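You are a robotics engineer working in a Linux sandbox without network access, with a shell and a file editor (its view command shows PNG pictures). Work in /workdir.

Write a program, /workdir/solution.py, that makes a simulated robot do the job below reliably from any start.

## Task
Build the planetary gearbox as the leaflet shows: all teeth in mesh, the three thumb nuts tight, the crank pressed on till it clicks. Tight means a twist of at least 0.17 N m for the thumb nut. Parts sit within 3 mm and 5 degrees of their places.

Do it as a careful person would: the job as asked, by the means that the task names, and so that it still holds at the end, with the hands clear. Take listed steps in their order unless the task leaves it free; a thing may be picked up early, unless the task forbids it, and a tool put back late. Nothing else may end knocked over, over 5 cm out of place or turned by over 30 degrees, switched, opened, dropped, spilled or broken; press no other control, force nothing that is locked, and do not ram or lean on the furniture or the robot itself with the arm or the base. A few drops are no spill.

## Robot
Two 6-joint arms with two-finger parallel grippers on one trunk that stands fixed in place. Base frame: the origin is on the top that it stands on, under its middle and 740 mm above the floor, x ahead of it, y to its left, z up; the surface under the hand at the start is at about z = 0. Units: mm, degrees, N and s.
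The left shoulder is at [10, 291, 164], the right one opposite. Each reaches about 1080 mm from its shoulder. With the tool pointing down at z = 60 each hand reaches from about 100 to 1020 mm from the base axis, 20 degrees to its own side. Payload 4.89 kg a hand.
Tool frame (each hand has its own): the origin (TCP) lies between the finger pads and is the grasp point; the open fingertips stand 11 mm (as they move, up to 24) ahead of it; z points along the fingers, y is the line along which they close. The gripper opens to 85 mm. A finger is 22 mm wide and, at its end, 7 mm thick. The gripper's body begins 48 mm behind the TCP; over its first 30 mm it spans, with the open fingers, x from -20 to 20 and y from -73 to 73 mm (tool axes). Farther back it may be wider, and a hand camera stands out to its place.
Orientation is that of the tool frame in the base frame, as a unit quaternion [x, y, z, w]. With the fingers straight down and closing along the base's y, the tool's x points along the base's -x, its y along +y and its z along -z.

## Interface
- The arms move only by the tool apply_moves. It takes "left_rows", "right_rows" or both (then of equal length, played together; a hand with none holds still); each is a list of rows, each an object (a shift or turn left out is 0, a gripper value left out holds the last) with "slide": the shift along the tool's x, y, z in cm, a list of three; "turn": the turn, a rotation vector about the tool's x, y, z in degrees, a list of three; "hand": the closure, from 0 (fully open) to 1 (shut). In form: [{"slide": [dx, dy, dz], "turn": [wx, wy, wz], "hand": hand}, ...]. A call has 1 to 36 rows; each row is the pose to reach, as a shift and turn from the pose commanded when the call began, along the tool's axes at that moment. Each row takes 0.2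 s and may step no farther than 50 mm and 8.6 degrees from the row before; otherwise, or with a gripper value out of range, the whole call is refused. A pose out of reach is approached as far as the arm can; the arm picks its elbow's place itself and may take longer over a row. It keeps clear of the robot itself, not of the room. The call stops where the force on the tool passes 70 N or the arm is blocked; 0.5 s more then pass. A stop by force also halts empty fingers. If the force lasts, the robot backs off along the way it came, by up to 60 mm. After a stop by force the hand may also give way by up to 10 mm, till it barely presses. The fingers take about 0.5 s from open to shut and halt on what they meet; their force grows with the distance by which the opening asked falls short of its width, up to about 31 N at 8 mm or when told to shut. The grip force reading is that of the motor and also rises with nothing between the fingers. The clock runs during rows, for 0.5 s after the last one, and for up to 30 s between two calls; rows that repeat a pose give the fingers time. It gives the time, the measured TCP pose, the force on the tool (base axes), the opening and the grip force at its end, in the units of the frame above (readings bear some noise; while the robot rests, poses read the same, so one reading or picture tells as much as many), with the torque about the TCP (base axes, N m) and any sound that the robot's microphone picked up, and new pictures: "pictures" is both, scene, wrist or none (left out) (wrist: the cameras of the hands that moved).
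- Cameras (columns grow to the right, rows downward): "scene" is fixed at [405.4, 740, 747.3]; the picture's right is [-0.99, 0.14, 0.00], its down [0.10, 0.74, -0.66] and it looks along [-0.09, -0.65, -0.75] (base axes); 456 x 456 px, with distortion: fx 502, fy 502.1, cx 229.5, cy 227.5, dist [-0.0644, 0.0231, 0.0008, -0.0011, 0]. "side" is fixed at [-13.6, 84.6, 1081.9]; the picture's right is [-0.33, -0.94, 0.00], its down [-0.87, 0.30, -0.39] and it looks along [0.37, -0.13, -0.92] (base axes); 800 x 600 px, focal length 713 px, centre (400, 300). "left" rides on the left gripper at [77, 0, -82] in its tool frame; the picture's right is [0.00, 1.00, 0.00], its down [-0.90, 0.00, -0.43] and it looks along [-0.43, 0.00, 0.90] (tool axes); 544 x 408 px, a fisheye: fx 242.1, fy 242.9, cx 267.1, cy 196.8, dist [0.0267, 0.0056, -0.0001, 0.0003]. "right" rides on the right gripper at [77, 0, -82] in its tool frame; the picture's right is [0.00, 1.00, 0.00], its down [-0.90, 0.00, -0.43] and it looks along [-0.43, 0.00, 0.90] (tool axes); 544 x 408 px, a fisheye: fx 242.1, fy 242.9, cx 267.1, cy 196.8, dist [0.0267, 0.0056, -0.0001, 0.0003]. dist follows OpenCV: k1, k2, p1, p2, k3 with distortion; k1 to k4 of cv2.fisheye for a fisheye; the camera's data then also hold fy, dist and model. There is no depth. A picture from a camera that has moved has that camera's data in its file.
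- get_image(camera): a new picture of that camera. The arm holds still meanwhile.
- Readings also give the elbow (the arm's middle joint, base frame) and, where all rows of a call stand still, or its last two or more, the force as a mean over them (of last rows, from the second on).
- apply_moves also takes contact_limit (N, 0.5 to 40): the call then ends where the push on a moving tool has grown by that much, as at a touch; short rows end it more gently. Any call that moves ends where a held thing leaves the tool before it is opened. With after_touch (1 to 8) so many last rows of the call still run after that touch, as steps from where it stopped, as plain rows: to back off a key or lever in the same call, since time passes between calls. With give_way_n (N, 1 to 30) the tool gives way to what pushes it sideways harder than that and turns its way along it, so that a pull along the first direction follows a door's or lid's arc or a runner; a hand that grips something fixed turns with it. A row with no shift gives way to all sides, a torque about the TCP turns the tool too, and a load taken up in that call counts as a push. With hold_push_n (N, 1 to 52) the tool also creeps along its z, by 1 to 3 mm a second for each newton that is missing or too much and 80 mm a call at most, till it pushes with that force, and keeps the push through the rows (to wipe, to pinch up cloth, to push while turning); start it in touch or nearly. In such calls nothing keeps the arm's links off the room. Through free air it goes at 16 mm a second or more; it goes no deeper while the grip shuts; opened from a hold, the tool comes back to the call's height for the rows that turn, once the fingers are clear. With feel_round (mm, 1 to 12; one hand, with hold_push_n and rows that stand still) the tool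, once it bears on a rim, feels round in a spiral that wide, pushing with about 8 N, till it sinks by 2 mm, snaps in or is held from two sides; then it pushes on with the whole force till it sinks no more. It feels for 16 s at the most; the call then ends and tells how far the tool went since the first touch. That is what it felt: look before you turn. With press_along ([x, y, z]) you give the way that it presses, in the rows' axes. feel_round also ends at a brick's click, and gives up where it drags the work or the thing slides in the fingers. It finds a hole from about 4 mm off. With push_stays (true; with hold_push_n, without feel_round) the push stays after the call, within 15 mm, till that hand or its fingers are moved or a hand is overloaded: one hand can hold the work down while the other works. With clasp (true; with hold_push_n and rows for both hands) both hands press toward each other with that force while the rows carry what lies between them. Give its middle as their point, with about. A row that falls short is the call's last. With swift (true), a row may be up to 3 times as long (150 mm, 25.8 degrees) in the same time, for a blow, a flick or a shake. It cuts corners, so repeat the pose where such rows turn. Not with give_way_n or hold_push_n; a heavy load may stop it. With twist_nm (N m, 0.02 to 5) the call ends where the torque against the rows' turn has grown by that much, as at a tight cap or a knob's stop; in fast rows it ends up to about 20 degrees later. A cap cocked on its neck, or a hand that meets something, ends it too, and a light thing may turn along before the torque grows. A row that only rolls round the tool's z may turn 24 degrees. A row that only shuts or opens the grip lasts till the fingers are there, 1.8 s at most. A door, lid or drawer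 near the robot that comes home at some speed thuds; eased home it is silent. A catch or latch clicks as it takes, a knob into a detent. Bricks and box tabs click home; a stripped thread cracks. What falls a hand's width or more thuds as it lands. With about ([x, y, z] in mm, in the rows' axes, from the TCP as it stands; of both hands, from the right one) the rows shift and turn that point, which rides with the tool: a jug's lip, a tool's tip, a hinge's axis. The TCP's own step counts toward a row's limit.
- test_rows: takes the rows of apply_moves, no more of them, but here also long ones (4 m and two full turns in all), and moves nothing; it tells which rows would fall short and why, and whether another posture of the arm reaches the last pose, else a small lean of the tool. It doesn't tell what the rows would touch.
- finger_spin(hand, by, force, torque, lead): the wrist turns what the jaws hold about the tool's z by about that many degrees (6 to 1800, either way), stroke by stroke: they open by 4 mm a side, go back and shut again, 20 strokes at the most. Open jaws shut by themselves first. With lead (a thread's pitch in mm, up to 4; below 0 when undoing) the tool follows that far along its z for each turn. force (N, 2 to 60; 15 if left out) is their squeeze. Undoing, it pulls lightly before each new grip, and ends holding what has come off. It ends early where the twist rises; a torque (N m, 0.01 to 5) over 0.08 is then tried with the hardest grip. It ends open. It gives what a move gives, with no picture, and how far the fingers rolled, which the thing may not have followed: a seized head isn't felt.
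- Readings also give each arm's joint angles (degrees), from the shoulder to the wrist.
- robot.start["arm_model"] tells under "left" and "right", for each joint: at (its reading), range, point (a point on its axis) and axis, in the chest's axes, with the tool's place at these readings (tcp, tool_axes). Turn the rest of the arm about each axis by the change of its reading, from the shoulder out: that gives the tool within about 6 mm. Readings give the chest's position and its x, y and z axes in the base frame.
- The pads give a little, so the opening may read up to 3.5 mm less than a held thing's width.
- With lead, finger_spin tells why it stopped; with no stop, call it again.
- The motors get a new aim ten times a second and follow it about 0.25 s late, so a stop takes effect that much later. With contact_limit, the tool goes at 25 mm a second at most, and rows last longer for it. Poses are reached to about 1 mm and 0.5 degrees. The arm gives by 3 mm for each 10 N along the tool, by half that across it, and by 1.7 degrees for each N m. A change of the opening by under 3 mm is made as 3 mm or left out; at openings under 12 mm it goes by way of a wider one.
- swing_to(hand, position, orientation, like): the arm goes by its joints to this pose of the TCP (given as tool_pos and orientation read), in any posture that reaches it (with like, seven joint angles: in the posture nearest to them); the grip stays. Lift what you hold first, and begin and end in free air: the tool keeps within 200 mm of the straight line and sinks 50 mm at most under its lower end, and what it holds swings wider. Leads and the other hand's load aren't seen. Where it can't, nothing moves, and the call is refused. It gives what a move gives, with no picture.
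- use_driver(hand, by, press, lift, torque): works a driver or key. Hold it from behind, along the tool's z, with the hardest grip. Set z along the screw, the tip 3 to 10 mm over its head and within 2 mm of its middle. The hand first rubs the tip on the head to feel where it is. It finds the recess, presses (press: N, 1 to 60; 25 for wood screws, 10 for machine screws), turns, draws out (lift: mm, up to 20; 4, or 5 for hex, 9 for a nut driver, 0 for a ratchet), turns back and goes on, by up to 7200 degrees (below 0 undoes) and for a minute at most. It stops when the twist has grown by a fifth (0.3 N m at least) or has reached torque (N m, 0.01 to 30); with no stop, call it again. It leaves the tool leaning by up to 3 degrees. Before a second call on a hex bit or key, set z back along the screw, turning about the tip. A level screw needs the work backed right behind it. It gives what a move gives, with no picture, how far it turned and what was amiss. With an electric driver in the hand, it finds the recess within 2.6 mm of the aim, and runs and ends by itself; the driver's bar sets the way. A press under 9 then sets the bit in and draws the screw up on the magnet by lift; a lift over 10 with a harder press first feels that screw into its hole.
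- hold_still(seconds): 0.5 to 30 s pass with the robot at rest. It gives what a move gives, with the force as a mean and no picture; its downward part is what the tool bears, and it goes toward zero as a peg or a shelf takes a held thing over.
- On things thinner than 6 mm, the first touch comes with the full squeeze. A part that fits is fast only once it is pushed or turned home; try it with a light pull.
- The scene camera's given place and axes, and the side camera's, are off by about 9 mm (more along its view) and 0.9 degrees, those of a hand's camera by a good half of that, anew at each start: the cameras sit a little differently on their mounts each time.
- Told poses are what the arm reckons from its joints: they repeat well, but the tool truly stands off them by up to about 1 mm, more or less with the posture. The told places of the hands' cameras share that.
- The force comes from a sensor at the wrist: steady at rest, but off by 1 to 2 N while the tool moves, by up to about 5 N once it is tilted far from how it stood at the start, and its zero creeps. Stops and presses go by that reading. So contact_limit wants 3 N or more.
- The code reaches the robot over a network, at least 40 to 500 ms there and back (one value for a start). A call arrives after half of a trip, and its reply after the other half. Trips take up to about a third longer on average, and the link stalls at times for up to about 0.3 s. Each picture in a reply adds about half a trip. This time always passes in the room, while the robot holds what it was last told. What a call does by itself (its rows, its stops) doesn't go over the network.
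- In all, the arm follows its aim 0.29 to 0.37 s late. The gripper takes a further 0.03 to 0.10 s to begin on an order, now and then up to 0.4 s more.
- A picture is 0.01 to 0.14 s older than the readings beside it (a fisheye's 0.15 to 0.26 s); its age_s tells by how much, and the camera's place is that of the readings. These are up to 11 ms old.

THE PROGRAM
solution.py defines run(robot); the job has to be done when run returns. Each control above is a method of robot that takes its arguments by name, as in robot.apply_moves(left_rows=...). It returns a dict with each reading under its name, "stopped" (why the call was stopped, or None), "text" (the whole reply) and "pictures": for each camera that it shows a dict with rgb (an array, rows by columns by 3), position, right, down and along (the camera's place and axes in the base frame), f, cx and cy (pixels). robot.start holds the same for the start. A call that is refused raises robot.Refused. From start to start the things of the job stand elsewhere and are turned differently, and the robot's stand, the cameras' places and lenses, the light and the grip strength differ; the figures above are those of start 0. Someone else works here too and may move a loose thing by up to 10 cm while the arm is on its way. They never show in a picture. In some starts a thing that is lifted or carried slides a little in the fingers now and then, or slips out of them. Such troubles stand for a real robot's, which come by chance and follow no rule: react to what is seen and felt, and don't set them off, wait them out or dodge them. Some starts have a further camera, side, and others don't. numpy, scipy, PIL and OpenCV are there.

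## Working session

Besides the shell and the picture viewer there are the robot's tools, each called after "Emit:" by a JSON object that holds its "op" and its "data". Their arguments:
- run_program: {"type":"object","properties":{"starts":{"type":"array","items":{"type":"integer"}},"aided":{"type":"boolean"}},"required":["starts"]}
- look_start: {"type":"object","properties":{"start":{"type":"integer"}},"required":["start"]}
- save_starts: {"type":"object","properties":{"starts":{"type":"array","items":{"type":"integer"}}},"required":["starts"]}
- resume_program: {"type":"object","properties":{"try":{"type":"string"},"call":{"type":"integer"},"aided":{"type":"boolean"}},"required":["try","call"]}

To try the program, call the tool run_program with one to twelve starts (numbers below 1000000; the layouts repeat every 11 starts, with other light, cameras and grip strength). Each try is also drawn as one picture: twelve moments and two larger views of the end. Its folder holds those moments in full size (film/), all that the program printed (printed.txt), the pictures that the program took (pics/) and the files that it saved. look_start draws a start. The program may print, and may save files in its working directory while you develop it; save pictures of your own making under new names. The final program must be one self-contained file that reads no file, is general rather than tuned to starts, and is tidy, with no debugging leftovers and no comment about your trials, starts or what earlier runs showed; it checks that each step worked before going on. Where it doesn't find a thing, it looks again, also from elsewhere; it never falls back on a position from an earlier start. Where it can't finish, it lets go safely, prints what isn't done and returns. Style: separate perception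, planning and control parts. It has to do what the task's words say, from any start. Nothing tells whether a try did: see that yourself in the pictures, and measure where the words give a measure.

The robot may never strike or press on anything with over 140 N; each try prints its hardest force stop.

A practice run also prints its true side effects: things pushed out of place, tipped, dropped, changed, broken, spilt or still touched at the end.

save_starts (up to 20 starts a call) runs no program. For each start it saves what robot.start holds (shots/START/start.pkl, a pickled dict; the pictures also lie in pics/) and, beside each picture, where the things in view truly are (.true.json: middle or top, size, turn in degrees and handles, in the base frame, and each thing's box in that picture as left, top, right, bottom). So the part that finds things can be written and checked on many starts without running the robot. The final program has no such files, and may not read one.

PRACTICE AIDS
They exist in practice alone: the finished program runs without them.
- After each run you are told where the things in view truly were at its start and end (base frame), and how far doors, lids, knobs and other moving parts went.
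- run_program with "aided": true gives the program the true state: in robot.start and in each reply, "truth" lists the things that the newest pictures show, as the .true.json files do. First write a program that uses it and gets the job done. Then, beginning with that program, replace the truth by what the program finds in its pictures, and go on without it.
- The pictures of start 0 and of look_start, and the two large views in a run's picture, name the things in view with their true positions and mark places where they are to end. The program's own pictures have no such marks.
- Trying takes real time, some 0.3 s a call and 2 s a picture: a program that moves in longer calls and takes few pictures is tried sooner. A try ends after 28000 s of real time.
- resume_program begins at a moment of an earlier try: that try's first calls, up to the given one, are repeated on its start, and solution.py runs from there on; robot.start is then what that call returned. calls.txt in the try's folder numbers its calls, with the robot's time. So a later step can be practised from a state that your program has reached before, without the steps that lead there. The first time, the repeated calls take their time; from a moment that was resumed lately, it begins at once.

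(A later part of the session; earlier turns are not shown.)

View /workdir/dev/v/a.png

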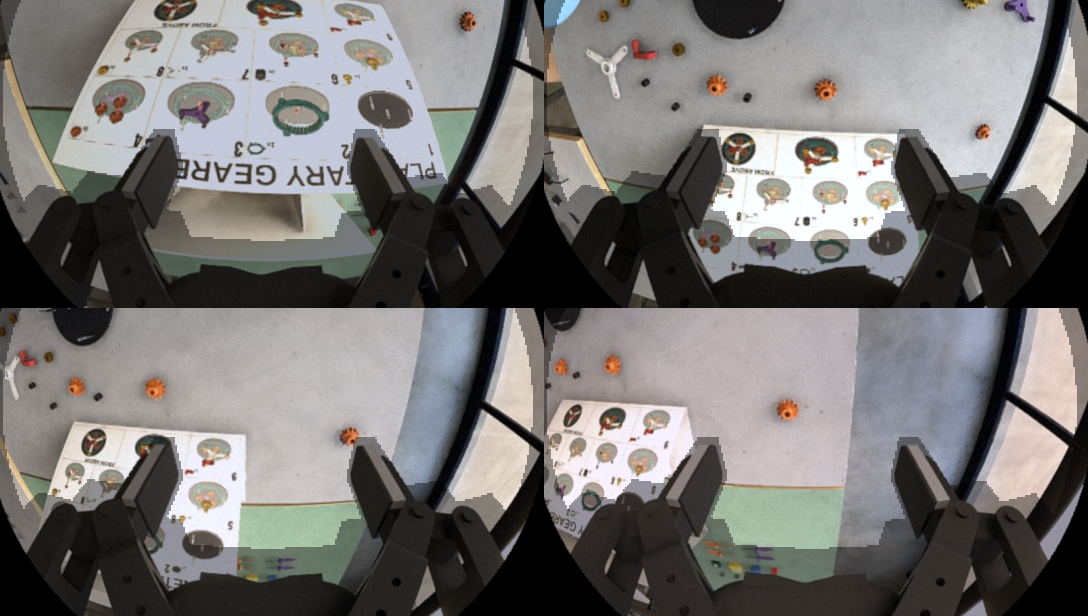

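```bash
cd /workdir && cp -r dev/src dev/src_v5 && wc -l dev/src/*.py dev/tail.py && cat dev/src/f_job.py
```

```text
   140 dev/src/a_geometry.py
   223 dev/src/b_models.py
   765 dev/src/c_perception.py
   449 dev/src/d_planning.py
   122 dev/src/e_control.py
   566 dev/src/f_job.py
    83 dev/tail.py
  2348 total


# ======================================================================================================
# The job
# ======================================================================================================

STEPS = (RING, CARRIER, PLANET, PLANET, PLANET, SUN, SPACER, SPACER, SPACER, BRIDGE, NUT, NUT, NUT, CRANK)
MOST_SETBACKS, MOST_ROUNDS = 9, 30      # for each step
SURVEY_HEIGHT = 330.0       # with the fingertips over the leaflet's top
SURVEY_STOPS = ((520, 330), (540, 90), (280, 90), (300, 330), (360, 540))
BASE_VIEWS = ((0, 0, 260, 0), (60, 35, 200, 10), (120, -35, 200, 0),        # yaw, aim aside, distance, slant
              (0, 0, 180, 15), (-60, -35, 200, 10), (-120, 35, 200, 0))
OVER_GEARBOX = 82.0         # height of a part's underside while the last pictures are taken
MESH_HEIGHT = 30.0          # where a gear's underside rests while its teeth stand on other teeth
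CRANK_PUSHES = (32.0, 42.0)
TROUBLES = (Setback, ValueError, cv2.error)     # the last two come of pictures in which a fit has nothing to go by


@dataclass
class Fitting:
    """How a part goes down onto its seat."""
    entry: float                    # height of its underside where it first meets the gearbox
    rest: float                     # and where it comes to rest
    slack: float = 2.0              # how much higher it may seem to be then
    tries: tuple = ((0, 0, 0),)     # shifts in x and y and turns, for one try after the other
    centred: bool = True            # whether the hand is over its middle, so that it stays level when pushed


GEAR_TRIES = tuple((0, 0, turn) for turn in (0.0, 5.0, -5.0, 10.0, -10.0, 15.0))
POST_TRIES = ((0, 0, 0), (1.3, 0, 0), (-1.3, 0, 0), (0, 1.3, 0), (0, -1.3, 0))
STUD_TRIES = ((0, 0, 0), (0, 0, 1.2), (0, 0, -1.2))
FITTINGS = {
    RING: Fitting(58.0, 10.0, tries=STUD_TRIES + POST_TRIES[1:], centred=False),
    CARRIER: Fitting(40.0, 10.0, tries=POST_TRIES, centred=False),
    PLANET: Fitting(38.0, 18.0, tries=GEAR_TRIES),
    SUN: Fitting(42.0, 18.0, tries=GEAR_TRIES),
    SPACER: Fitting(58.0, 30.0),
    BRIDGE: Fitting(69.0, 45.0, tries=STUD_TRIES),
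    NUT: Fitting(58.0, 55.6, slack=1.0),
    CRANK: Fitting(70.0, 61.0, tries=((0, 0, 0), (0, 0, TOOTH_PITCH), (0, 0, -TOOTH_PITCH))),
}


def is_seated(part, scene):
    """Whether a part sits where the next one of its kind belongs."""
    seat = nearest_seat(part.kind, scene, part.pose)
    return (flat_distance(seat[:3, 3], part.pose[:3, 3]) < 2.5 and tilt_of(part.pose) < 5.0
            and abs(part.pose[2, 3] - seat[2, 3]) < FITTINGS[part.kind].rest - seat[2, 3] + 2.5
            and (part.kind.period == 0 or abs(wrap(yaw_of(seat) - yaw_of(part.pose))) < 8.0))


@dataclass(eq=False)
class Load:
    """A part in a hand."""
    arm: Arm
    kind: Kind
    grip: Grip
    pose: np.ndarray        # in the tool's frame
    seen: np.ndarray        # the same as the camera makes it out, which is a little off
    place: np.ndarray       # the pose in which it can be put down on the table

    @property
    def points(self):
        return Thing(self.kind, self.pose).points

    @property
    def height(self):
        return (self.arm.tool @ self.pose)[2, 3]

    def tool_for(self, place):
        return place @ inverse(self.pose)


class Job:
    def __init__(self, robot):
        self.arms = {hand: Arm(robot, hand) for hand in HANDS}
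        self.scene = None
        self.calibrated = False
        self.load = None
        self.lost_at = None         # where to begin looking for a missing part
        self.rounds, self.setbacks = Counter(), Counter()       # for each step

    # ---- Moving and looking --------------------------------------------------------------------------

    def other(self, arm):
        return next(other for other in self.arms.values() if other is not arm)

    @staticmethod
    def parking(arm):
        return tool_down((480.0, 520.0 * arm.chain.side, SURVEY_HEIGHT))

    @staticmethod
    def links(arm, tool):
        joints = arm.chain.joints(tool)
        return np.vstack([*arm.chain.balls(arm.joints if joints is None else joints), beads(tool, (0, 0, -30), (0, 0, -90), 85)])

    def room(self, arm, without=None, other_parked=False):
        other = self.other(arm)
        return Room(arm.chain, self.scene.without(without), self.scene.leaflet,
                    self.links(other, self.parking(other) if other_parked else other.aim))

    def route(self, arm, goal, opening=None):
        routes = self.room(arm).routes(arm.aim, goal, max(arm.opening, opening or 0.0), self.load)
        return next((path for path in itertools.islice(routes, 8) if arm.reaches(path)), None)

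    def go(self, arm, goal, opening=None):
        """Takes the hand to the goal by a clear path."""
        path = self.route(arm, goal, opening)
        if path is None:
            raise Setback(f'the {arm.hand} arm has no clear path')
        arm.travel(path, opening)

    def park(self, arm):
        if np.linalg.norm((arm.aim - self.parking(arm))[:3, 3]) > 20.0:
            self.go(arm, self.parking(arm))

    def use(self, hand):
        """Parks the other arm and returns this one."""
        self.park(self.other(self.arms[hand]))
        return self.arms[hand]

    def look(self, arm):
        return arm.look(np.vstack([arm.chain.balls(arm.joints)[0], self.links(self.other(arm), self.other(arm).aim)]))

    def look_at(self, arm, point, yaw, distance, slant=5.0):
        viewpoints = self.room(arm).viewpoints(point, yaw, distance, arm.opening, self.load, slant)
        path = next(filter(None, (self.route(arm, tool) for tool in itertools.islice(viewpoints, 6))), None)
        if path is None:
            raise Setback(f'the {arm.hand} camera has no view of the place')
        arm.travel(path)
        return self.look(arm)

    def arm_near(self, point):
        """The arm that is out already, unless the point lies well over on the other side."""
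        out = max(self.arms.values(), key=lambda arm: flat_distance(arm.aim[:3, 3], self.parking(arm)[:3, 3]))
        return self.use((out if point[1] * out.chain.side > -150.0 else self.other(out)).hand)

    # ---- Taking stock --------------------------------------------------------------------------------

    def survey(self):
        """Pictures of the whole table, taken from above everything."""
        views = []
        for arm in self.arms.values():
            if self.scene is not None:
                self.park(arm)
            arm.rise_to(SURVEY_HEIGHT)
        for arm in self.arms.values():
            arm.travel(sweep(arm.chain, arm.aim, self.parking(arm)) or line(arm.aim, self.parking(arm)), 85.0)
        for arm in self.arms.values():
            for x, y in SURVEY_STOPS:
                arm.travel(sweep(arm.chain, arm.aim, tool_down((x, y * arm.chain.side, SURVEY_HEIGHT))))
                views.append(self.look(arm))
            arm.travel(sweep(arm.chain, arm.aim, self.parking(arm)))
        return views

    def look_round(self, place, distance):
        """Pictures of a place from above and from two sides."""
        arm = self.arm_near(place)
        yaw = tool_yaw(arm.aim)
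        return [self.look_at(arm, place, yaw + turn, distance, slant) for turn, slant in ((0, 5), (90, 28), (-90, 28))]

    def look_round_base(self, arm):
        return [self.look_at(arm, self.scene.base[:3, 3] + aside * heading(yaw + 90.0), yaw, distance, slant)
                for yaw, aside, distance, slant in BASE_VIEWS]

    def take_stock(self):
        """Finds the leaflet, the base and the parts, and calibrates both cameras on the base."""
        views = self.survey()
        self.scene = Scene(locate_leaflet(views).pose)
        found = self.scene.find(BASE, views)
        if not found:
            raise Setback('the base is nowhere to be seen')
        self.scene.base = upright(*found[0][0].place[:2])
        for hand in HANDS:
            arm = self.use(hand)
            close = self.look_round_base(arm)
            align(arm.mount, close)
            plate = calibrate(arm.mount, close, self.scene.base)
            studs = locate_studs(plate.pose, close)
            note('calib', hand, arm.mount.told[:3, 3], arm.mount.offset, plate.support, arm.mount.correction[:3, 3], turn_of(arm.mount.correction), show(studs.pose), studs.support)
            if min(plate.support, studs.support) < 0.55:
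                arm.mount.correction = np.eye(4)
                raise Setback(f'the {hand} camera could not be calibrated on the base')
            self.scene.base = at_height(studs.pose, 0.0)
        self.scene.leaflet = leaflet_balls(locate_leaflet(views).pose)
        self.scene.update(views, doubtful=False)
        self.calibrated = True

    def find_gearbox(self, arm):
        self.scene.find_gearbox(self.look_at(arm, self.scene.base[:3, 3], tool_yaw(arm.aim), 280.0))

    def track_gearbox(self, arm, views):
        """Returns whether the views show the gearbox where it was; if they do not, looks for it from higher up."""
        if self.scene.track(views, self.load):
            return True
        if not self.scene.mounted():
            raise Setback('the base is not where it was')
        self.find_gearbox(arm)
        return False

    def measure_base(self):
        """Finds the bare base and its studs anew."""
        arm = self.arm_near(self.scene.base[:3, 3])
        self.find_gearbox(arm)
        studs = locate_studs(self.scene.base, self.look_round_base(arm), self.scene.parts)
        note('measured base', show(studs.pose), studs.support)
        if studs.support > 0.5:
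            self.scene.base = at_height(studs.pose, 0.0)

    def examine(self, kind, place):
        """Makes out how a part lies that may have fallen over, and notes it if it is there."""
        views = self.look_round(place, 165.0 + kind.solid.radius / 3)
        if flat_distance(place, self.scene.base[:3, 3]) < 110.0:
            self.scene.track(views)
        fit = locate_anywhere(kind, place, self.scene.known_to(views), self.scene.things())
        note('examined', kind.name, place, fit and (show(fit.pose), round(fit.support, 2), fit.count))
        if fit is None:
            return
        part = Thing(kind, fit.pose)
        if is_seated(part, self.scene):
            part = Thing(kind, levelled(fit.pose, max(fit.pose[2, 3], SEAT_HEIGHTS[kind])), mounted=True)
        self.scene.parts.append(part)

    def search(self, kind):
        """Looks for a missing part: round where it was lost, round the gearbox, and then all over the table."""
        places = [self.scene.base[:3, 3], None]
        if self.lost_at is not None and flat_distance(self.lost_at, places[0]) > 60.0:
            places.insert(0, self.lost_at * (1, 1, 0))
        self.lost_at = None
        for place in places:
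            views = self.survey() if place is None else self.look_round(place, 270.0)
            if place is not None and flat_distance(place, self.scene.base[:3, 3]) < 110.0:
                self.scene.track(views)
            self.scene.update(views)
            spots = strange_spots(kind, self.scene.known_to(views), self.scene.hiding_places())
            while self.scene.missing(kind) > 0 and (spot := next(spots, None)) is not None:
                self.examine(kind, spot)
            if self.scene.missing(kind) <= 0:
                return
        raise Setback(f'a {kind.name} is nowhere to be seen')

    # ---- Picking up and putting down -----------------------------------------------------------------

    def surroundings(self, part):
        """For each hand, what it has to keep clear of when it handles the part, and where it is now."""
        return ({hand: self.room(arm, part, True) for hand, arm in self.arms.items()},
                {hand: arm.aim for hand, arm in self.arms.items()})

    def plan(self, part):
        plan = plan_step(part, self.scene, *self.surroundings(part))
        if plan is None:
            part.doubtful = True
            raise Setback(f'there is no way to bring the {part.kind.name} to its seat')
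        note('plan', part.kind.name, plan.hand, plan.mounts, 'part', show(part.pose), 'pick yaw', round(tool_yaw(part.pose @ plan.grip.tool)), 'tilt', round(180 - tilt_of(part.pose @ plan.grip.tool)), 'goal', show(plan.goal), 'tilt', round(180 - tilt_of(plan.goal @ plan.grip.tool)))
        return plan

    def forget(self, part):
        self.lost_at = part.centre
        if part in self.scene.parts:
            self.scene.parts.remove(part)

    def lose(self, part):
        self.forget(part)
        return Setback(f'the {part.kind.name} is not where it was')

    def inspect(self, part):
        """Looks at the part from above, turned as the hand will take it. Returns the plan and the view."""
        plan = self.plan(part)
        for _ in range(3):
            arm, yaw = self.use(plan.hand), tool_yaw(part.pose @ plan.grip.tool)
            view = self.look_at(arm, part.centre, yaw, 190.0 if part.kind in (RING, BRIDGE) else 165.0)
            fit = locate_again(part, view, self.scene.without(part))
            note('top fit', show(fit.pose), round(fit.support, 2), fit.count)
            if fit.support < 0.5:
                raise self.lose(part)
            part.pose = fit.pose
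            self.scene.update([view])
            plan = self.plan(part)
            if plan.hand == arm.hand and abs(wrap(tool_yaw(part.pose @ plan.grip.tool) - yaw)) < 35.0:
                break
        return plan, view

    def pick(self, part):
        """Takes the part up. Returns the plan for it."""
        plan, view = self.inspect(part)
        arm, grip = self.use(plan.hand), plan.grip
        self.go(arm, shifted(part.pose @ grip.tool, HOVER * UP), grip.opening)
        close = self.look(arm)
        others = self.scene.without(part)
        fit = refine([part.kind], part.pose, [view, close], (3, 3, 0.8, 0.01, 0.01, 3), others)
        still = refine([part.kind], fit.pose, [close], (0.5, 0.5, 0.3, 0.01, 0.01, 0.5), others, (2,))
        note('both fit', show(fit.pose), round(fit.support, 2), fit.count, 'close', round(still.support, 2), still.count)
        if min(fit.support, still.support) < 0.4:
            raise self.lose(part)
        part.pose = at_height(fit.pose, part.pose[2, 3])
        tool = part.pose @ grip.tool
        arm.feel(tool, 6.0, 4.0)
        if arm.tool[2, 3] > tool[2, 3] + 2.0:
            raise self.lose(part)
        arm.shut()
        view = self.look(arm)
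        in_tool = inverse(view.tool) @ part.pose
        in_tool = shifted(in_tool, (0.0, -(in_tool @ grip.tool)[1, 3], 0.0))     # the fingers have centred it
        seen = locate_in_hand(part.kind, in_tool, view, others)
        note('gripped', arm.opening, grip.width, 'seen', (seen.pose - in_tool)[:3, 3], turn_of(seen.pose @ inverse(in_tool)), round(seen.support, 2), seen.count, 'apart', round(seen_apart(part.kind, in_tool, seen.pose, view), 2))
        if not arm.holds(grip.width) or (plan.mounts and seen_apart(part.kind, in_tool, seen.pose, view) > 1.0 + self.tolerance):
            arm.set_opening(grip.opening)
            part.doubtful = True
            raise Setback(f'the {part.kind.name} does not sit in the fingers as it should')
        self.scene.parts.remove(part)
        self.load = Load(arm, part.kind, grip, in_tool, seen.pose, part.pose if plan.mounts else plan.goal)
        arm.rise_to(tool[2, 3] + HOVER)
        return plan

    def check_load(self, view):
        """Makes sure that the part still sits in the fingers as it did."""
        load = self.load
        fit = locate_in_hand(load.kind, load.seen, view, self.scene.gearbox())
        apart = seen_apart(load.kind, load.seen, fit.pose, view)
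        note('in hand', (fit.pose - load.seen)[:3, 3], turn_of(fit.pose @ inverse(load.seen)), round(fit.support, 2), fit.count, 'apart', round(apart, 2))
        if not load.arm.holds(load.grip.width) or (fit.support > 0.55 and apart > self.tolerance):
            raise Setback(f'the {load.kind.name} has slid in the fingers')

    def put_down(self):
        """Sets the held part on the table by touch."""
        load, arm = self.load, self.load.arm
        tool = load.tool_for(load.place)
        self.go(arm, shifted(tool, HOVER * UP))
        if arm.feel(shifted(tool, 6.0 * UP), 5.0, 4.0):
            arm.feel(shifted(tool, -6.0 * UP), 3.0, 0.8)
        self.release(load.grip.width + 12.0, Thing(load.kind, load.place, doubtful=True))

    def release(self, opening, part):
        arm = self.load.arm
        arm.set_opening(opening)
        self.scene.parts.append(part)
        self.load = None
        arm.rise_to(max(arm.aim[2, 3] + HOVER, 110.0))

    # ---- Mounting ------------------------------------------------------------------------------------

    def line_up(self, plan):
        """Brings the part over its seat. Returns the seat."""
        load, arm = self.load, self.load.arm
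        seat = partial(nearest_seat, load.kind, self.scene, plan.goal)
        for _ in range(3):
            sight = at_height(seat(), max(20.0, plan.goal[2, 3]))[:3, 3]
            views = [self.look_at(arm, sight, tool_yaw(load.tool_for(seat())), 165.0)]
            self.check_load(views[0])
            if self.track_gearbox(arm, views):
                self.go(arm, load.tool_for(at_height(seat(), OVER_GEARBOX)))
                views.append(self.look(arm))
                self.check_load(views[1])
                if self.track_gearbox(arm, views):
                    return seat()
        raise Setback('the gearbox cannot be made out')

    def lower(self, seat):
        """Lets the part down by touch. Returns the pose in which it sits."""
        load, arm, fitting = self.load, self.load.arm, FITTINGS[self.load.kind]

        def sinks(slack):
            arm.feel(shifted(arm.aim, (fitting.rest - 3.0 - load.height) * UP), 5.0, 1.0)
            note('stopped at', round(load.height, 2), (arm.tool @ load.pose - seat)[:2, 3])
            return load.height < fitting.rest + slack

        def on_teeth():
            return load.kind in (PLANET, SUN) and abs(load.height - MESH_HEIGHT) < 2.5

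        def on_rim():
            return not on_teeth() and (fitting.centred or load.height < fitting.entry - 1.2)

        place = at_height(seat, fitting.entry + 3.0)
        for x, y, turn in fitting.tries:
            arm.feel(load.tool_for(upright(*(place[:3, 3] + (x, y, 0.0)), yaw_of(seat) + turn)), 5.0, 4.0)
            if sinks(fitting.slack) or (on_rim() and sinks(4.5 if arm.feel_round() else fitting.slack)):
                return upright(*seat[:2, 3], fitting.rest, yaw_of(seat) + turn)
            if on_teeth():
                self.lift(load.height + 3.0)
                place = arm.aim @ load.pose
                continue
            self.lift(fitting.entry + 3.0)
            if load.kind in (PLANET, SUN):
                break
        raise Setback(f'the {load.kind.name} does not go down onto its seat')

    def lift(self, height):
        """Sets the held part level, so that it does not jam, and draws it up till its underside is this high."""
        load, arm = self.load, self.load.arm
        here = arm.aim @ load.pose
        level, raised = (load.tool_for(levelled(here, z)) for z in (here[2, 3], height))
        arm.travel(line(arm.aim, level, turn_step=2.0) + line(level, raised, 6.0))

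    def confirm(self, arm, part):
        """Checks from above that a mounted part is in its place. Returns how the picture shows it."""
        view = self.look(arm)
        if not self.track_gearbox(arm, [view]):
            raise Setback('the gearbox is not where it was')
        fit = refine([part.kind], part.pose, [view], (1.0, 1.0, 3, 0.01, 0.01, 4), self.scene.without(part))
        note('seated', part.kind.name, (fit.pose - part.pose)[:3, 3], round(wrap(yaw_of(fit.pose) - yaw_of(part.pose)), 1), round(fit.support, 2), fit.count)
        if fit.support < 0.3 or fit.pose[2, 3] > FITTINGS[part.kind].rest + 4.5:
            raise self.lose(part)
        return levelled(fit.pose, max(fit.pose[2, 3], SEAT_HEIGHTS[part.kind]))

    def mount(self, plan):
        """Puts the held part into the gearbox."""
        arm = self.load.arm
        part = Thing(self.load.kind, self.lower(self.line_up(plan)), mounted=True)
        if part.kind is NUT:
            arm.spin(360.0)
        self.release(max(arm.opening, plan.grip.width + 7.0), part)
        self.confirm(arm, part)

    def work_on(self, kind):
        """Does the next thing that a part of this kind needs: finds it, sees how it lies, moves it or mounts it."""
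        part = min(self.scene.loose(kind), key=lambda part: flat_distance(part.centre, self.scene.base[:3, 3]), default=None)
        if part is None or (self.lost_at is not None and self.scene.missing(kind) > 0):
            self.search(kind)
        elif part.doubtful:
            self.forget(part)
            self.examine(kind, part.centre)
        else:
            if kind is RING and self.setbacks[self.progress]:
                self.measure_base()
            if kind is CRANK:
                self.find_square()
            plan = self.pick(part)
            self.mount(plan) if plan.mounts else self.put_down()

    def find_square(self):
        """Finds how the square end of the sun's shaft is turned."""
        sun = self.scene.mounted(SUN)[0]
        end = transform(sun.pose, (SQUARE_FOOT + 5.0) * UP)
        arm = self.arm_near(end)
        views = [self.look_at(arm, end, yaw, 130.0, 29.0) for yaw in (-45.0, 45.0)]
        if not self.track_gearbox(arm, views):
            raise Setback('the gearbox is not where it was')
        sun.pose = locate_square(sun.pose, views, self.scene.mounted(BRIDGE))

    # ---- Making fast ---------------------------------------------------------------------------------

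    def hover_over(self, part):
        """Brings an empty hand over a mounted part and sees where that is. Returns the arm and the grip."""
        rooms, tools = self.surroundings(part)
        plan = plan_mounting(part.pose, seatings(part.kind, [part.pose], rooms), rooms, tools)
        if plan is None:
            raise Setback(f'no hand can get at the {part.kind.name}')
        arm = self.use(plan.hand)
        self.go(arm, shifted(part.pose @ plan.grip.tool, HOVER * UP), plan.grip.opening)
        part.pose = self.confirm(arm, part)
        return arm, plan.grip

    def tighten(self, nut):
        """Runs a nut down till it has the twist asked for and is seen to sit on the bridge."""
        tight = False
        for _ in range(6):
            arm, grip = self.hover_over(nut)
            if tight and nut.pose[2, 3] < SEAT_HEIGHTS[NUT] + 2.0:
                nut.fast = True
                return
            if not arm.feel(nut.pose @ grip.tool, 6.0, 4.0):
                raise Setback('the fingers do not get round the thumb nut')
            tight = arm.spin(1080.0)
            arm.set_opening(grip.opening)
            arm.rise_to(arm.aim[2, 3] + HOVER)
        raise Setback('the thumb nut does not get tight')

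    def press_home(self, crank):
        """Presses on the crank's hub with the shut fingers till it clicks."""
        arm, grip = self.hover_over(crank)
        arm.shut()
        top = at_height(crank.pose @ grip.tool, crank.pose[2, 3] + CRANK_HUB + fingertip_reach(0.0))
        arm.feel(shifted(top, 5.0 * UP), 5.0, 4.0)
        arm.feel(shifted(top, -4.0 * UP), 4.0, 1.5)
        clicked = any(arm.push(force) for force in CRANK_PUSHES)
        arm.rise_to(arm.aim[2, 3] + HOVER)
        if not clicked:
            raise Setback('the crank has not clicked')
        crank.fast = True
        self.confirm(arm, crank)

    # ---- The whole job -------------------------------------------------------------------------------

    @property
    def progress(self):
        """How many parts are mounted, and how many of them are fast."""
        mounted = self.scene.mounted() if self.calibrated else []
        return len(mounted), sum(part.fast for part in mounted)

    @property
    def tolerance(self):
        """How far a held part may seem to have moved; more each time that this has been a reason to start again."""
        return 1.0 + 0.3 * self.setbacks[self.progress]

    def unfastened(self):
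        return [part for part in self.scene.mounted() if part.kind in (NUT, CRANK) and not part.fast]

    def advance(self):
        """Takes the next step. Returns whether there was one left."""
        if not self.calibrated:
            self.take_stock()
        elif self.unfastened():
            part = self.unfastened()[0]
            (self.tighten if part.kind is NUT else self.press_home)(part)
        elif self.progress[0] < len(STEPS):
            self.work_on(STEPS[self.progress[0]])
        else:
            for arm in self.arms.values():
                self.park(arm)
            return False
        return True

    def recover(self):
        """Brings the hands up and empties them."""
        load = self.load
        if load is not None and not load.arm.holds(load.grip.width):
            self.lost_at, self.load = transform(load.arm.tool, load.points.mean(0)), None
            load.arm.set_opening(load.grip.width + 7.0)
        if self.load is not None:
            load.arm.rise_to(load.arm.tool[2, 3] + OVER_GEARBOX - load.height)
            self.put_down()
        for arm in self.arms.values():
            arm.rise_to(120.0)

    def build(self):
        """Takes step after step, and each again after a setback. Returns whether the gearbox is finished."""
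        unsettled = False
        while self.setbacks[self.progress] < MOST_SETBACKS and self.rounds[self.progress] < MOST_ROUNDS:
            self.rounds[self.progress] += 1
            try:
                if unsettled:
                    self.recover()
                unsettled = False
                note('=====', self.progress, STEPS[min(self.progress[0], 13)].name, checkpoint(self))
                if not self.advance():
                    return True
            except TROUBLES as setback:
                print(f'Setback: {setback}.')
                note('SETBACK', setback, checkpoint(self), '' if isinstance(setback, Setback) else _tb.format_exc())
                self.setbacks[self.progress] += 1
                unsettled = True
        return False

    def give_up(self):
        """Lets go of what is held, gets the hands clear and tells what is left to do."""
        for action in (self.recover, self.let_go, *(partial(self.park, arm) for arm in self.arms.values() if self.scene)):
            with suppress(*TROUBLES):
                action()
        left = [f'mount a {kind.name}' for kind in STEPS[self.progress[0]:]]
        left += [f'make a {part.kind.name} fast' for part in self.unfastened()] if self.calibrated else []
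        print('Not done:', ', '.join(left) or 'get the hands clear')

    def let_go(self):
        """Sets a held part down right where it is."""
        if self.load is not None:
            arm = self.load.arm
            arm.feel(shifted(arm.aim, -(self.load.height + 5.0) * UP), 4.0, 3.0)
            self.release(self.load.grip.opening, Thing(self.load.kind, arm.tool @ self.load.pose))


def run(robot):
    job = Job(robot)
    if job.build():
        print('The gearbox is built.')
    else:
        job.give_up()
```

```bash
cd /workdir && cat dev/src/a_geometry.py dev/src/b_models.py
```

```text
"""Builds the planetary gearbox with two arms, using the hand cameras and the wrist force sensors.

Parts of this file, in order: geometry, part models, perception, planning, control, the job.
Units are mm, degrees and N. A pose is a 4 x 4 matrix in the robot's base frame unless stated otherwise.
"""
import copy
import itertools
from collections import Counter
from contextlib import suppress
from dataclasses import dataclass, field
from functools import cache, partial

import cv2
import numpy as np
from scipy import ndimage
from scipy.optimize import least_squares
from scipy.spatial import KDTree
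from scipy.spatial.distance import cdist
from scipy.spatial.transform import Rotation

# ======================================================================================================
# Geometry
# ======================================================================================================

HANDS = ('left', 'right')
UP = np.array([0.0, 0.0, 1.0])


def pose(position=(0, 0, 0), turn=(0, 0, 0)):
    """Pose from a position and a rotation vector in degrees."""
    result = np.eye(4)
    result[:3, :3] = Rotation.from_rotvec(np.array(turn, float), degrees=True).as_matrix()
    result[:3, 3] = position
    return result


def upright(x, y, z=0.0, yaw=0.0):
    return pose((x, y, z), (0, 0, yaw))


def tool_down(position, yaw=0.0, lean=0.0):
    """Tool pose with the fingers down. The camera looks toward `yaw`; `lean` tips the fingers that way."""
    return upright(*position, yaw) @ pose(turn=(0, 180 - lean, 0))


def inverse(frame):
    result = np.eye(4)
    result[:3, :3] = frame[:3, :3].T
    result[:3, 3] = -frame[:3, :3].T @ frame[:3, 3]
    return result


def transform(frame, points):
    return np.asarray(points, float) @ frame[:3, :3].T + frame[:3, 3]


def shifted(frame, shift):
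    """The pose moved along the axes of the frame that it is given in."""
    result = frame.copy()
    result[:3, 3] += shift
    return result


def at_height(frame, z):
    return shifted(frame, (0, 0, z - frame[2, 3]))


def levelled(frame, z):
    """The upright pose at this height that has the place and the yaw of the given one."""
    return upright(*frame[:2, 3], z, yaw_of(frame))


def turned_about(frame, point, turn):
    """The pose turned by a rotation vector about a fixed point."""
    return pose(point, turn) @ pose(-np.asarray(point, float)) @ frame


def turn_of(frame):
    return Rotation.from_matrix(frame[:3, :3]).as_rotvec(degrees=True)


def continued(turn, before):
    """The same turn as a rotation vector that follows on from the one before, also past half a turn."""
    return min(turn, turn - 360.0 * unit(turn), key=lambda option: np.linalg.norm(option - before))


def bearing(vector):
    return float(np.degrees(np.arctan2(vector[1], vector[0])))


def heading(angle):
    angle = np.radians(angle)
    return np.stack([np.cos(angle), np.sin(angle), np.zeros_like(angle)], -1)


def yaw_of(frame):
    return bearing(frame[:3, 0])


def tool_yaw(tool):
    return bearing(tool[:3, 1]) - 90.0


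def tilt_of(frame):
    return float(np.degrees(np.arccos(np.clip(frame[2, 2], -1, 1))))


def wrap(angle, period=360.0):
    return (angle + period / 2) % period - period / 2


def flat_distance(a, b):
    return float(np.hypot(a[0] - b[0], a[1] - b[1]))


def unit(vectors):
    return vectors / np.maximum(np.linalg.norm(vectors, axis=-1, keepdims=True), 1e-9)


def ramp(values, low, high):
    return np.clip((values - low) / (high - low), 0.0, 1.0)


def box_crossing(origin, directions, low, high):
    """Distances at which rays enter and leave a box; a ray misses where it leaves before it enters."""
    safe = np.where(np.abs(directions) < 1e-9, 1e-9, directions)
    a, b = (low - origin) / safe, (high - origin) / safe
    return np.maximum(np.minimum(a, b).max(-1), 0.0), np.maximum(a, b).min(-1)


def balls_at(points, radius):
    """Balls as rows of x, y, z and radius."""
    points = np.reshape(points, (-1, 3))
    return np.c_[points, np.full(len(points), float(radius))]


def beads(frame, start, end, radius):
    """Balls along a line given in a frame."""
    count = int(np.linalg.norm(np.subtract(end, start)) / (0.7 * radius)) + 2
    return balls_at(transform(frame, np.linspace(start, end, count)), radius)


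# ======================================================================================================
# Part models
# ======================================================================================================

def circle(radius, centre=(0, 0), count=48):
    return radius * heading(np.arange(count) * 360.0 / count)[:, :2] + np.asarray(centre)[:2]


def bar(length, start_radius, end_radius, angle=0.0):
    """Outline of a round-ended arm that runs from the origin toward `angle`."""
    taper = np.degrees(np.arcsin((start_radius - end_radius) / length))
    nose = end_radius * heading(np.linspace(taper - 90, 90 - taper, 24)) + (length, 0, 0)
    tail = start_radius * heading(np.linspace(90 - taper, 270 + taper, 24))
    return transform(upright(0, 0, 0, angle), np.vstack([nose, tail]))[:, :2]


def toothed(count, flank):
    """Outline with `count` teeth, one along x; `flank` lists (radius, half width) from root to tip."""
    radius, half_width = np.array(flank, float).T
    angle = np.degrees(np.arcsin(half_width / radius))
    angles = np.concatenate([-angle, angle[::-1]]) + 360.0 / count * np.arange(count)[:, None]
    return (np.concatenate([radius, radius[::-1]])[None, :, None] * heading(angles))[..., :2].reshape(-1, 2)


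def square(half_side, angle=0.0):
    return half_side * np.sqrt(2) * heading(angle + 45.0 + 90.0 * np.arange(4))[:, :2]


class Solid:
    """Upright prisms (outline, bottom, top) less holes, kept as two height maps and as points on their edges."""
    CELL = 0.2

    def __init__(self, prisms, holes=(), spacing=1.0):
        edges = [self._edges(*prism, spacing) for prism in [*prisms, *holes]]
        self.points, self.along, self.corners, self.on_top = (np.concatenate(part) for part in zip(*edges))
        self.low, self.high = self.points.min(0) - (1, 1, 0), self.points.max(0) + (1, 1, 0)
        self.tops = self._map([(outline, top) for outline, _, top in sorted(prisms, key=lambda prism: prism[2])]
                              + [(outline, -1) for outline, _, _ in holes])
        self.bottoms = self._map([(outline, bottom) for outline, bottom, _ in sorted(prisms, key=lambda prism: -prism[1])])
        self.skin = self._skin(spacing)
        self.sparse = self.skin[np.unique(self.skin // 2.5, axis=0, return_index=True)[1]]
        self.middle = self.skin.mean(0)
        self.radius = np.linalg.norm(self.sparse - self.middle, axis=1).max()
        rows, columns = np.nonzero(self.tops > 0)
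        tops, bottoms = self.tops[rows, columns], self.bottoms[rows, columns]
        self.mass_centre = np.average(np.c_[self.low[:2] + np.c_[columns, rows] * self.CELL, (tops + bottoms) / 2],
                                      axis=0, weights=tops - bottoms)

    def mass_heights(self, ups):
        """Height of the centre of mass over the table, for each of the solid's directions that may point up."""
        return ups @ self.mass_centre - (ups @ self.points[::2].T).min(1)

    def _map(self, layers):
        """A map with each layer (outline, height) painted over the ones before."""
        heights = np.full(np.ceil((self.high - self.low)[1::-1] / self.CELL).astype(int) + 1, -1, np.float32)
        for outline, height in layers:
            cells = np.round((outline - self.low[:2]) / self.CELL * 16).astype(np.int32)
            cv2.fillPoly(heights, [cells], float(height), shift=4)
        return heights

    @staticmethod
    def _edges(outline, bottom, top, spacing):
        """Points on both rims and on the upright lines, their directions, the sides that meet at each upright
        line, and which points lie on the top rim."""
        sides = np.roll(outline, -1, 0) - outline
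        counts = np.maximum(np.round(np.linalg.norm(sides, axis=1) / spacing), 1).astype(int)
        index = np.repeat(np.arange(len(outline)), counts)
        share = np.concatenate([(np.arange(count) + 0.5) / count for count in counts])
        rim = outline[index] + share[:, None] * sides[index]
        levels = np.linspace(bottom, top, 2 * max(1, int((top - bottom) / spacing / 1.5)) + 1)[1::2]
        walls = np.c_[np.repeat(outline, len(levels), 0), np.tile(levels, len(outline))]
        points = np.vstack([np.c_[rim, np.full(len(rim), z)] for z in (top, bottom)] + [walls])
        along = np.vstack([np.c_[unit(sides[index]), np.zeros(len(rim))]] * 2 + [np.tile(UP, (len(walls), 1))])
        corners = np.vstack([np.zeros((2 * len(rim), 4)),
                             np.repeat(np.c_[sides, np.roll(sides, 1, 0)], len(levels), 0)])
        return points, along, corners, np.arange(len(points)) < len(rim)

    def _skin(self, spacing):
        """Points all over the surface."""
        stride = round(spacing / self.CELL)
        levels = np.linspace(self.low[2] + 0.01, self.high[2] - 0.01, int((self.high - self.low)[2] / spacing) + 2)
        filled = (self.bottoms[::stride, ::stride, None] < levels) & (levels < self.tops[::stride, ::stride, None])
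        row, column, level = np.nonzero(filled & ~ndimage.binary_erosion(filled))
        return np.c_[self.low[:2] + np.c_[column, row] * stride * self.CELL, levels[level]]

    def hit(self, origin, directions):
        """Distance along each ray to the solid, infinite where the ray misses it."""
        near, far = box_crossing(origin, directions, self.low, self.high)
        result = np.full(len(directions), np.inf)
        crossing = np.flatnonzero(near < far)
        if len(crossing):
            span = (far - near)[crossing, None]
            steps = np.linspace(0.002, 0.998, int(np.clip(span.max() / 0.5, 8, 120)))
            depth = (near[crossing, None] + span * steps).astype(np.float32)
            x, y, z = (np.float32(origin[k]) + depth * directions[crossing, k, None].astype(np.float32)
                       for k in range(3))
            rows = np.clip(((y - self.low[1]) / self.CELL + 0.5).astype(int), 0, self.tops.shape[0] - 1)
            columns = np.clip(((x - self.low[0]) / self.CELL + 0.5).astype(int), 0, self.tops.shape[1] - 1)
            inside = (self.bottoms[rows, columns] < z) & (z < self.tops[rows, columns])
            found = inside.any(1)
            result[crossing[found]] = depth[found, inside[found].argmax(1)]
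        return result


@dataclass(eq=False)
class Kind:
    """A sort of part. Its frame has the origin under its bore and z up, as it sits in the gearbox."""
    name: str
    count: int
    colour: object          # a hue in degrees, or 'dark', 'black', 'white' or 'steel'
    solid: Solid
    period: float           # turn about z after which it looks the same; 0 for a round part
    area: tuple             # least and greatest area that it covers in a picture, in square mm
    creases: bool = False   # whether the rims of its top faces stand out against its own walls
    reversible: bool = False
    bore: float = 0.0       # radius of a bore that is too narrow for light to get in


@dataclass(eq=False)
class Thing:
    kind: Kind
    pose: np.ndarray
    mounted: bool = False
    fast: bool = False      # whether a nut is tight or the crank has clicked
    doubtful: bool = False  # whether it may lie in another way than its pose says

    @property
    def centre(self):
        return transform(self.pose, self.kind.solid.middle)

    @property
    def points(self):
        return transform(self.pose, self.kind.solid.sparse)

    @property
    def standing(self):
        """Whether it stands upright on the table."""
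        return tilt_of(self.pose) < 1.0 and self.pose[2, 3] < 1.0


def on_table(kind, frame):
    """The pose raised or lowered till the part touches the table."""
    return shifted(frame, (0.3 - transform(frame, kind.solid.points)[:, 2].min()) * UP)


@cache
def fallen_poses(kind):
    """The ways other than upright in which a part can lie on the table: its centre of mass is lowest in them."""
    spins, tips = np.meshgrid(np.arange(0.0, max(kind.period, 1), 3.0), np.arange(45.0, 180.1, 3.0), indexing='ij')
    turns = Rotation.from_euler('zx', np.c_[spins.ravel(), tips.ravel()], degrees=True)
    ups = turns.inv().apply(UP)
    heights = kind.solid.mass_heights(ups).reshape(spins.shape)
    stable = (heights <= ndimage.minimum_filter(heights, 7, mode=('wrap', 'nearest'))) & (heights < 32.0) & (tips > 45.0)
    stable[:, -1] = np.all(heights[:, -1] < heights[:, -2])
    ways = []
    for index in sorted(np.flatnonzero(stable), key=lambda index: heights.flat[index]):
        if all(ups[index] @ way[2, :3] < 0.97 for way in ways) and not (kind.reversible and ups[index, 2] < -0.9):
            ways.append(on_table(kind, pose(turn=turns[index].as_rotvec(degrees=True))))
    return ways


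def equivalents(kind, frame):
    """The poses in which a part looks the same as in this one."""
    return [frame @ upright(0, 0, 0, turn) for turn in np.arange(0.0, 360.0, kind.period or 15.0)]


STUD_CIRCLE = 69.5
STUD_ANGLES = (90.0, 210.0, 330.0)
PIN_CIRCLE = 36.0
PIN_ANGLES = (30.0, 150.0, 270.0)
STUD_PLACES = STUD_CIRCLE * heading(np.array(STUD_ANGLES))
PIN_PLACES = PIN_CIRCLE * heading(np.array(PIN_ANGLES))
TOOTH_PITCH = 30.0
CRANK_HUB = 11.4            # height of the crank's hub
SQUARE_FOOT = 40.5          # height at which the sun's shaft becomes square
GEAR_OUTLINE = toothed(12, [(14.8, 2.25), (17.0, 2.25), (19.0, 1.6), (20.4, 0.7)])

BASE = Kind('base', 1, 'dark', Solid([(circle(81.8, count=120), 4.0, 8.8)], spacing=2.0), 0, (14000, 30000))
STUDS = Kind('studs', 1, 'steel', Solid([(circle(3.0, place, 24), 34.0, 57.5) for place in STUD_PLACES]), 120, (0, 0))
RING = Kind('ring gear', 1, 180.0, Solid(
    [(circle(63.1, count=120), 0.3, 19.8)] + [(bar(STUD_CIRCLE, 8.7, 8.7, angle), 0.3, 19.8) for angle in STUD_ANGLES],
    [(toothed(36, [(52.4, 3.5), (54.9, 2.35), (57.4, 1.0)]), 0.3, 19.8)]
    + [(circle(3.6, place, 20), 0.3, 19.8) for place in STUD_PLACES]), 120, (2200, 11000), creases=True, reversible=True)
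CARRIER = Kind('planet carrier', 1, 265.0, Solid(
    [(circle(17.2), 0.3, 7.8)] + [(bar(PIN_CIRCLE, 9.9, 9.9, angle), 0.3, 7.8) for angle in PIN_ANGLES]
    + [(circle(4.85, place, 24), 7.8, 27.0) for place in PIN_PLACES]), 120, (1200, 4500))
PLANET = Kind('planet gear', 3, 20.0, Solid([(GEAR_OUTLINE, 0.4, 11.5), (circle(9.95), 11.5, 23.5)]), 30, (500, 1900))
SUN = Kind('sun gear', 1, 51.0, Solid(
    [(GEAR_OUTLINE, 0.4, 11.4), (circle(8.9), 11.4, SQUARE_FOOT), (square(5.0, 45.0), SQUARE_FOOT, 50.7)]),
    90, (650, 2400))
SPACER = Kind('spacer', 3, 'black', Solid([(circle(7.4), 0.4, 14.4)], spacing=0.8), 0, (90, 400), reversible=True)
BRIDGE = Kind('bearing bridge', 1, 'white', Solid(
    [(circle(19.0), 0.3, 4.8), (circle(15.5), 4.8, 13.7)]
    + [(bar(STUD_CIRCLE, 8.7, 8.7, angle), 0.3, 4.8) for angle in STUD_ANGLES],
    [(circle(9.4), 0.3, 13.7)] + [(circle(3.6, place, 20), 0.3, 4.8) for place in STUD_PLACES]),
    120, (2000, 6000), creases=True)
NUT = Kind('thumb nut', 3, 42.0, Solid([(circle(7.0), 0.2, 3.1), (circle(11.65), 3.1, 12.8)], spacing=0.8),
           0, (220, 700), bore=3.0)
CRANK = Kind('crank', 1, 0.0, Solid(
    [(bar(37.8, 11.8, 7.85), 0.5, 11.4), (circle(6.85, (37.8, 0), 24), 11.4, 35.2)],
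    [(square(5.55, 45.0), 0.5, 11.4)]), 360, (500, 1900))
LOOSE_KINDS = (RING, BRIDGE, CARRIER, SUN, PLANET, CRANK, NUT, SPACER)

# The leaflet leans back from its lower edge. Its frame: origin in the middle of that edge, x toward its back.
LEAFLET_WIDTH, LEAFLET_DEPTH, LEAFLET_HEIGHT, LEAFLET_FOOT = 420.0, 134.0, 265.0, 193.0


def fingertip_reach(opening):
    """How far the fingertips stand ahead of the TCP; the fingers swing forward as they close."""
    return 11.0 + np.sqrt(57.15 ** 2 - (opening / 2 - 4.9) ** 2) - 43.0 - (85.0 - opening) / 85.0 * 0.9


def gripper_boxes(opening):
    """The fingertips, the finger links and the body as boxes (low corner, high corner) in the tool frame."""
    half, tip = opening / 2, fingertip_reach(opening)
    finger = [((-11.0, half, tip - 38.0), (11.0, half + 7.5, tip)),
              ((-14.0, half, tip - 56.0), (14.0, half + 21.0, tip - 36.0)),
              ((-20.0, half / 2, -78.0), (20.0, max(half + 31.0, 62.0), tip - 52.0))]
    mirrored = [((low[0], -high[1], low[2]), (high[0], -low[1], high[2])) for low, high in finger]
    body = [((-20.0, -44.0, -78.0), (20.0, 44.0, -48.0)), ((-38.0, -62.0, -140.0), (38.0, 62.0, -72.0))]
    return np.array(finger + mirrored + body)
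```

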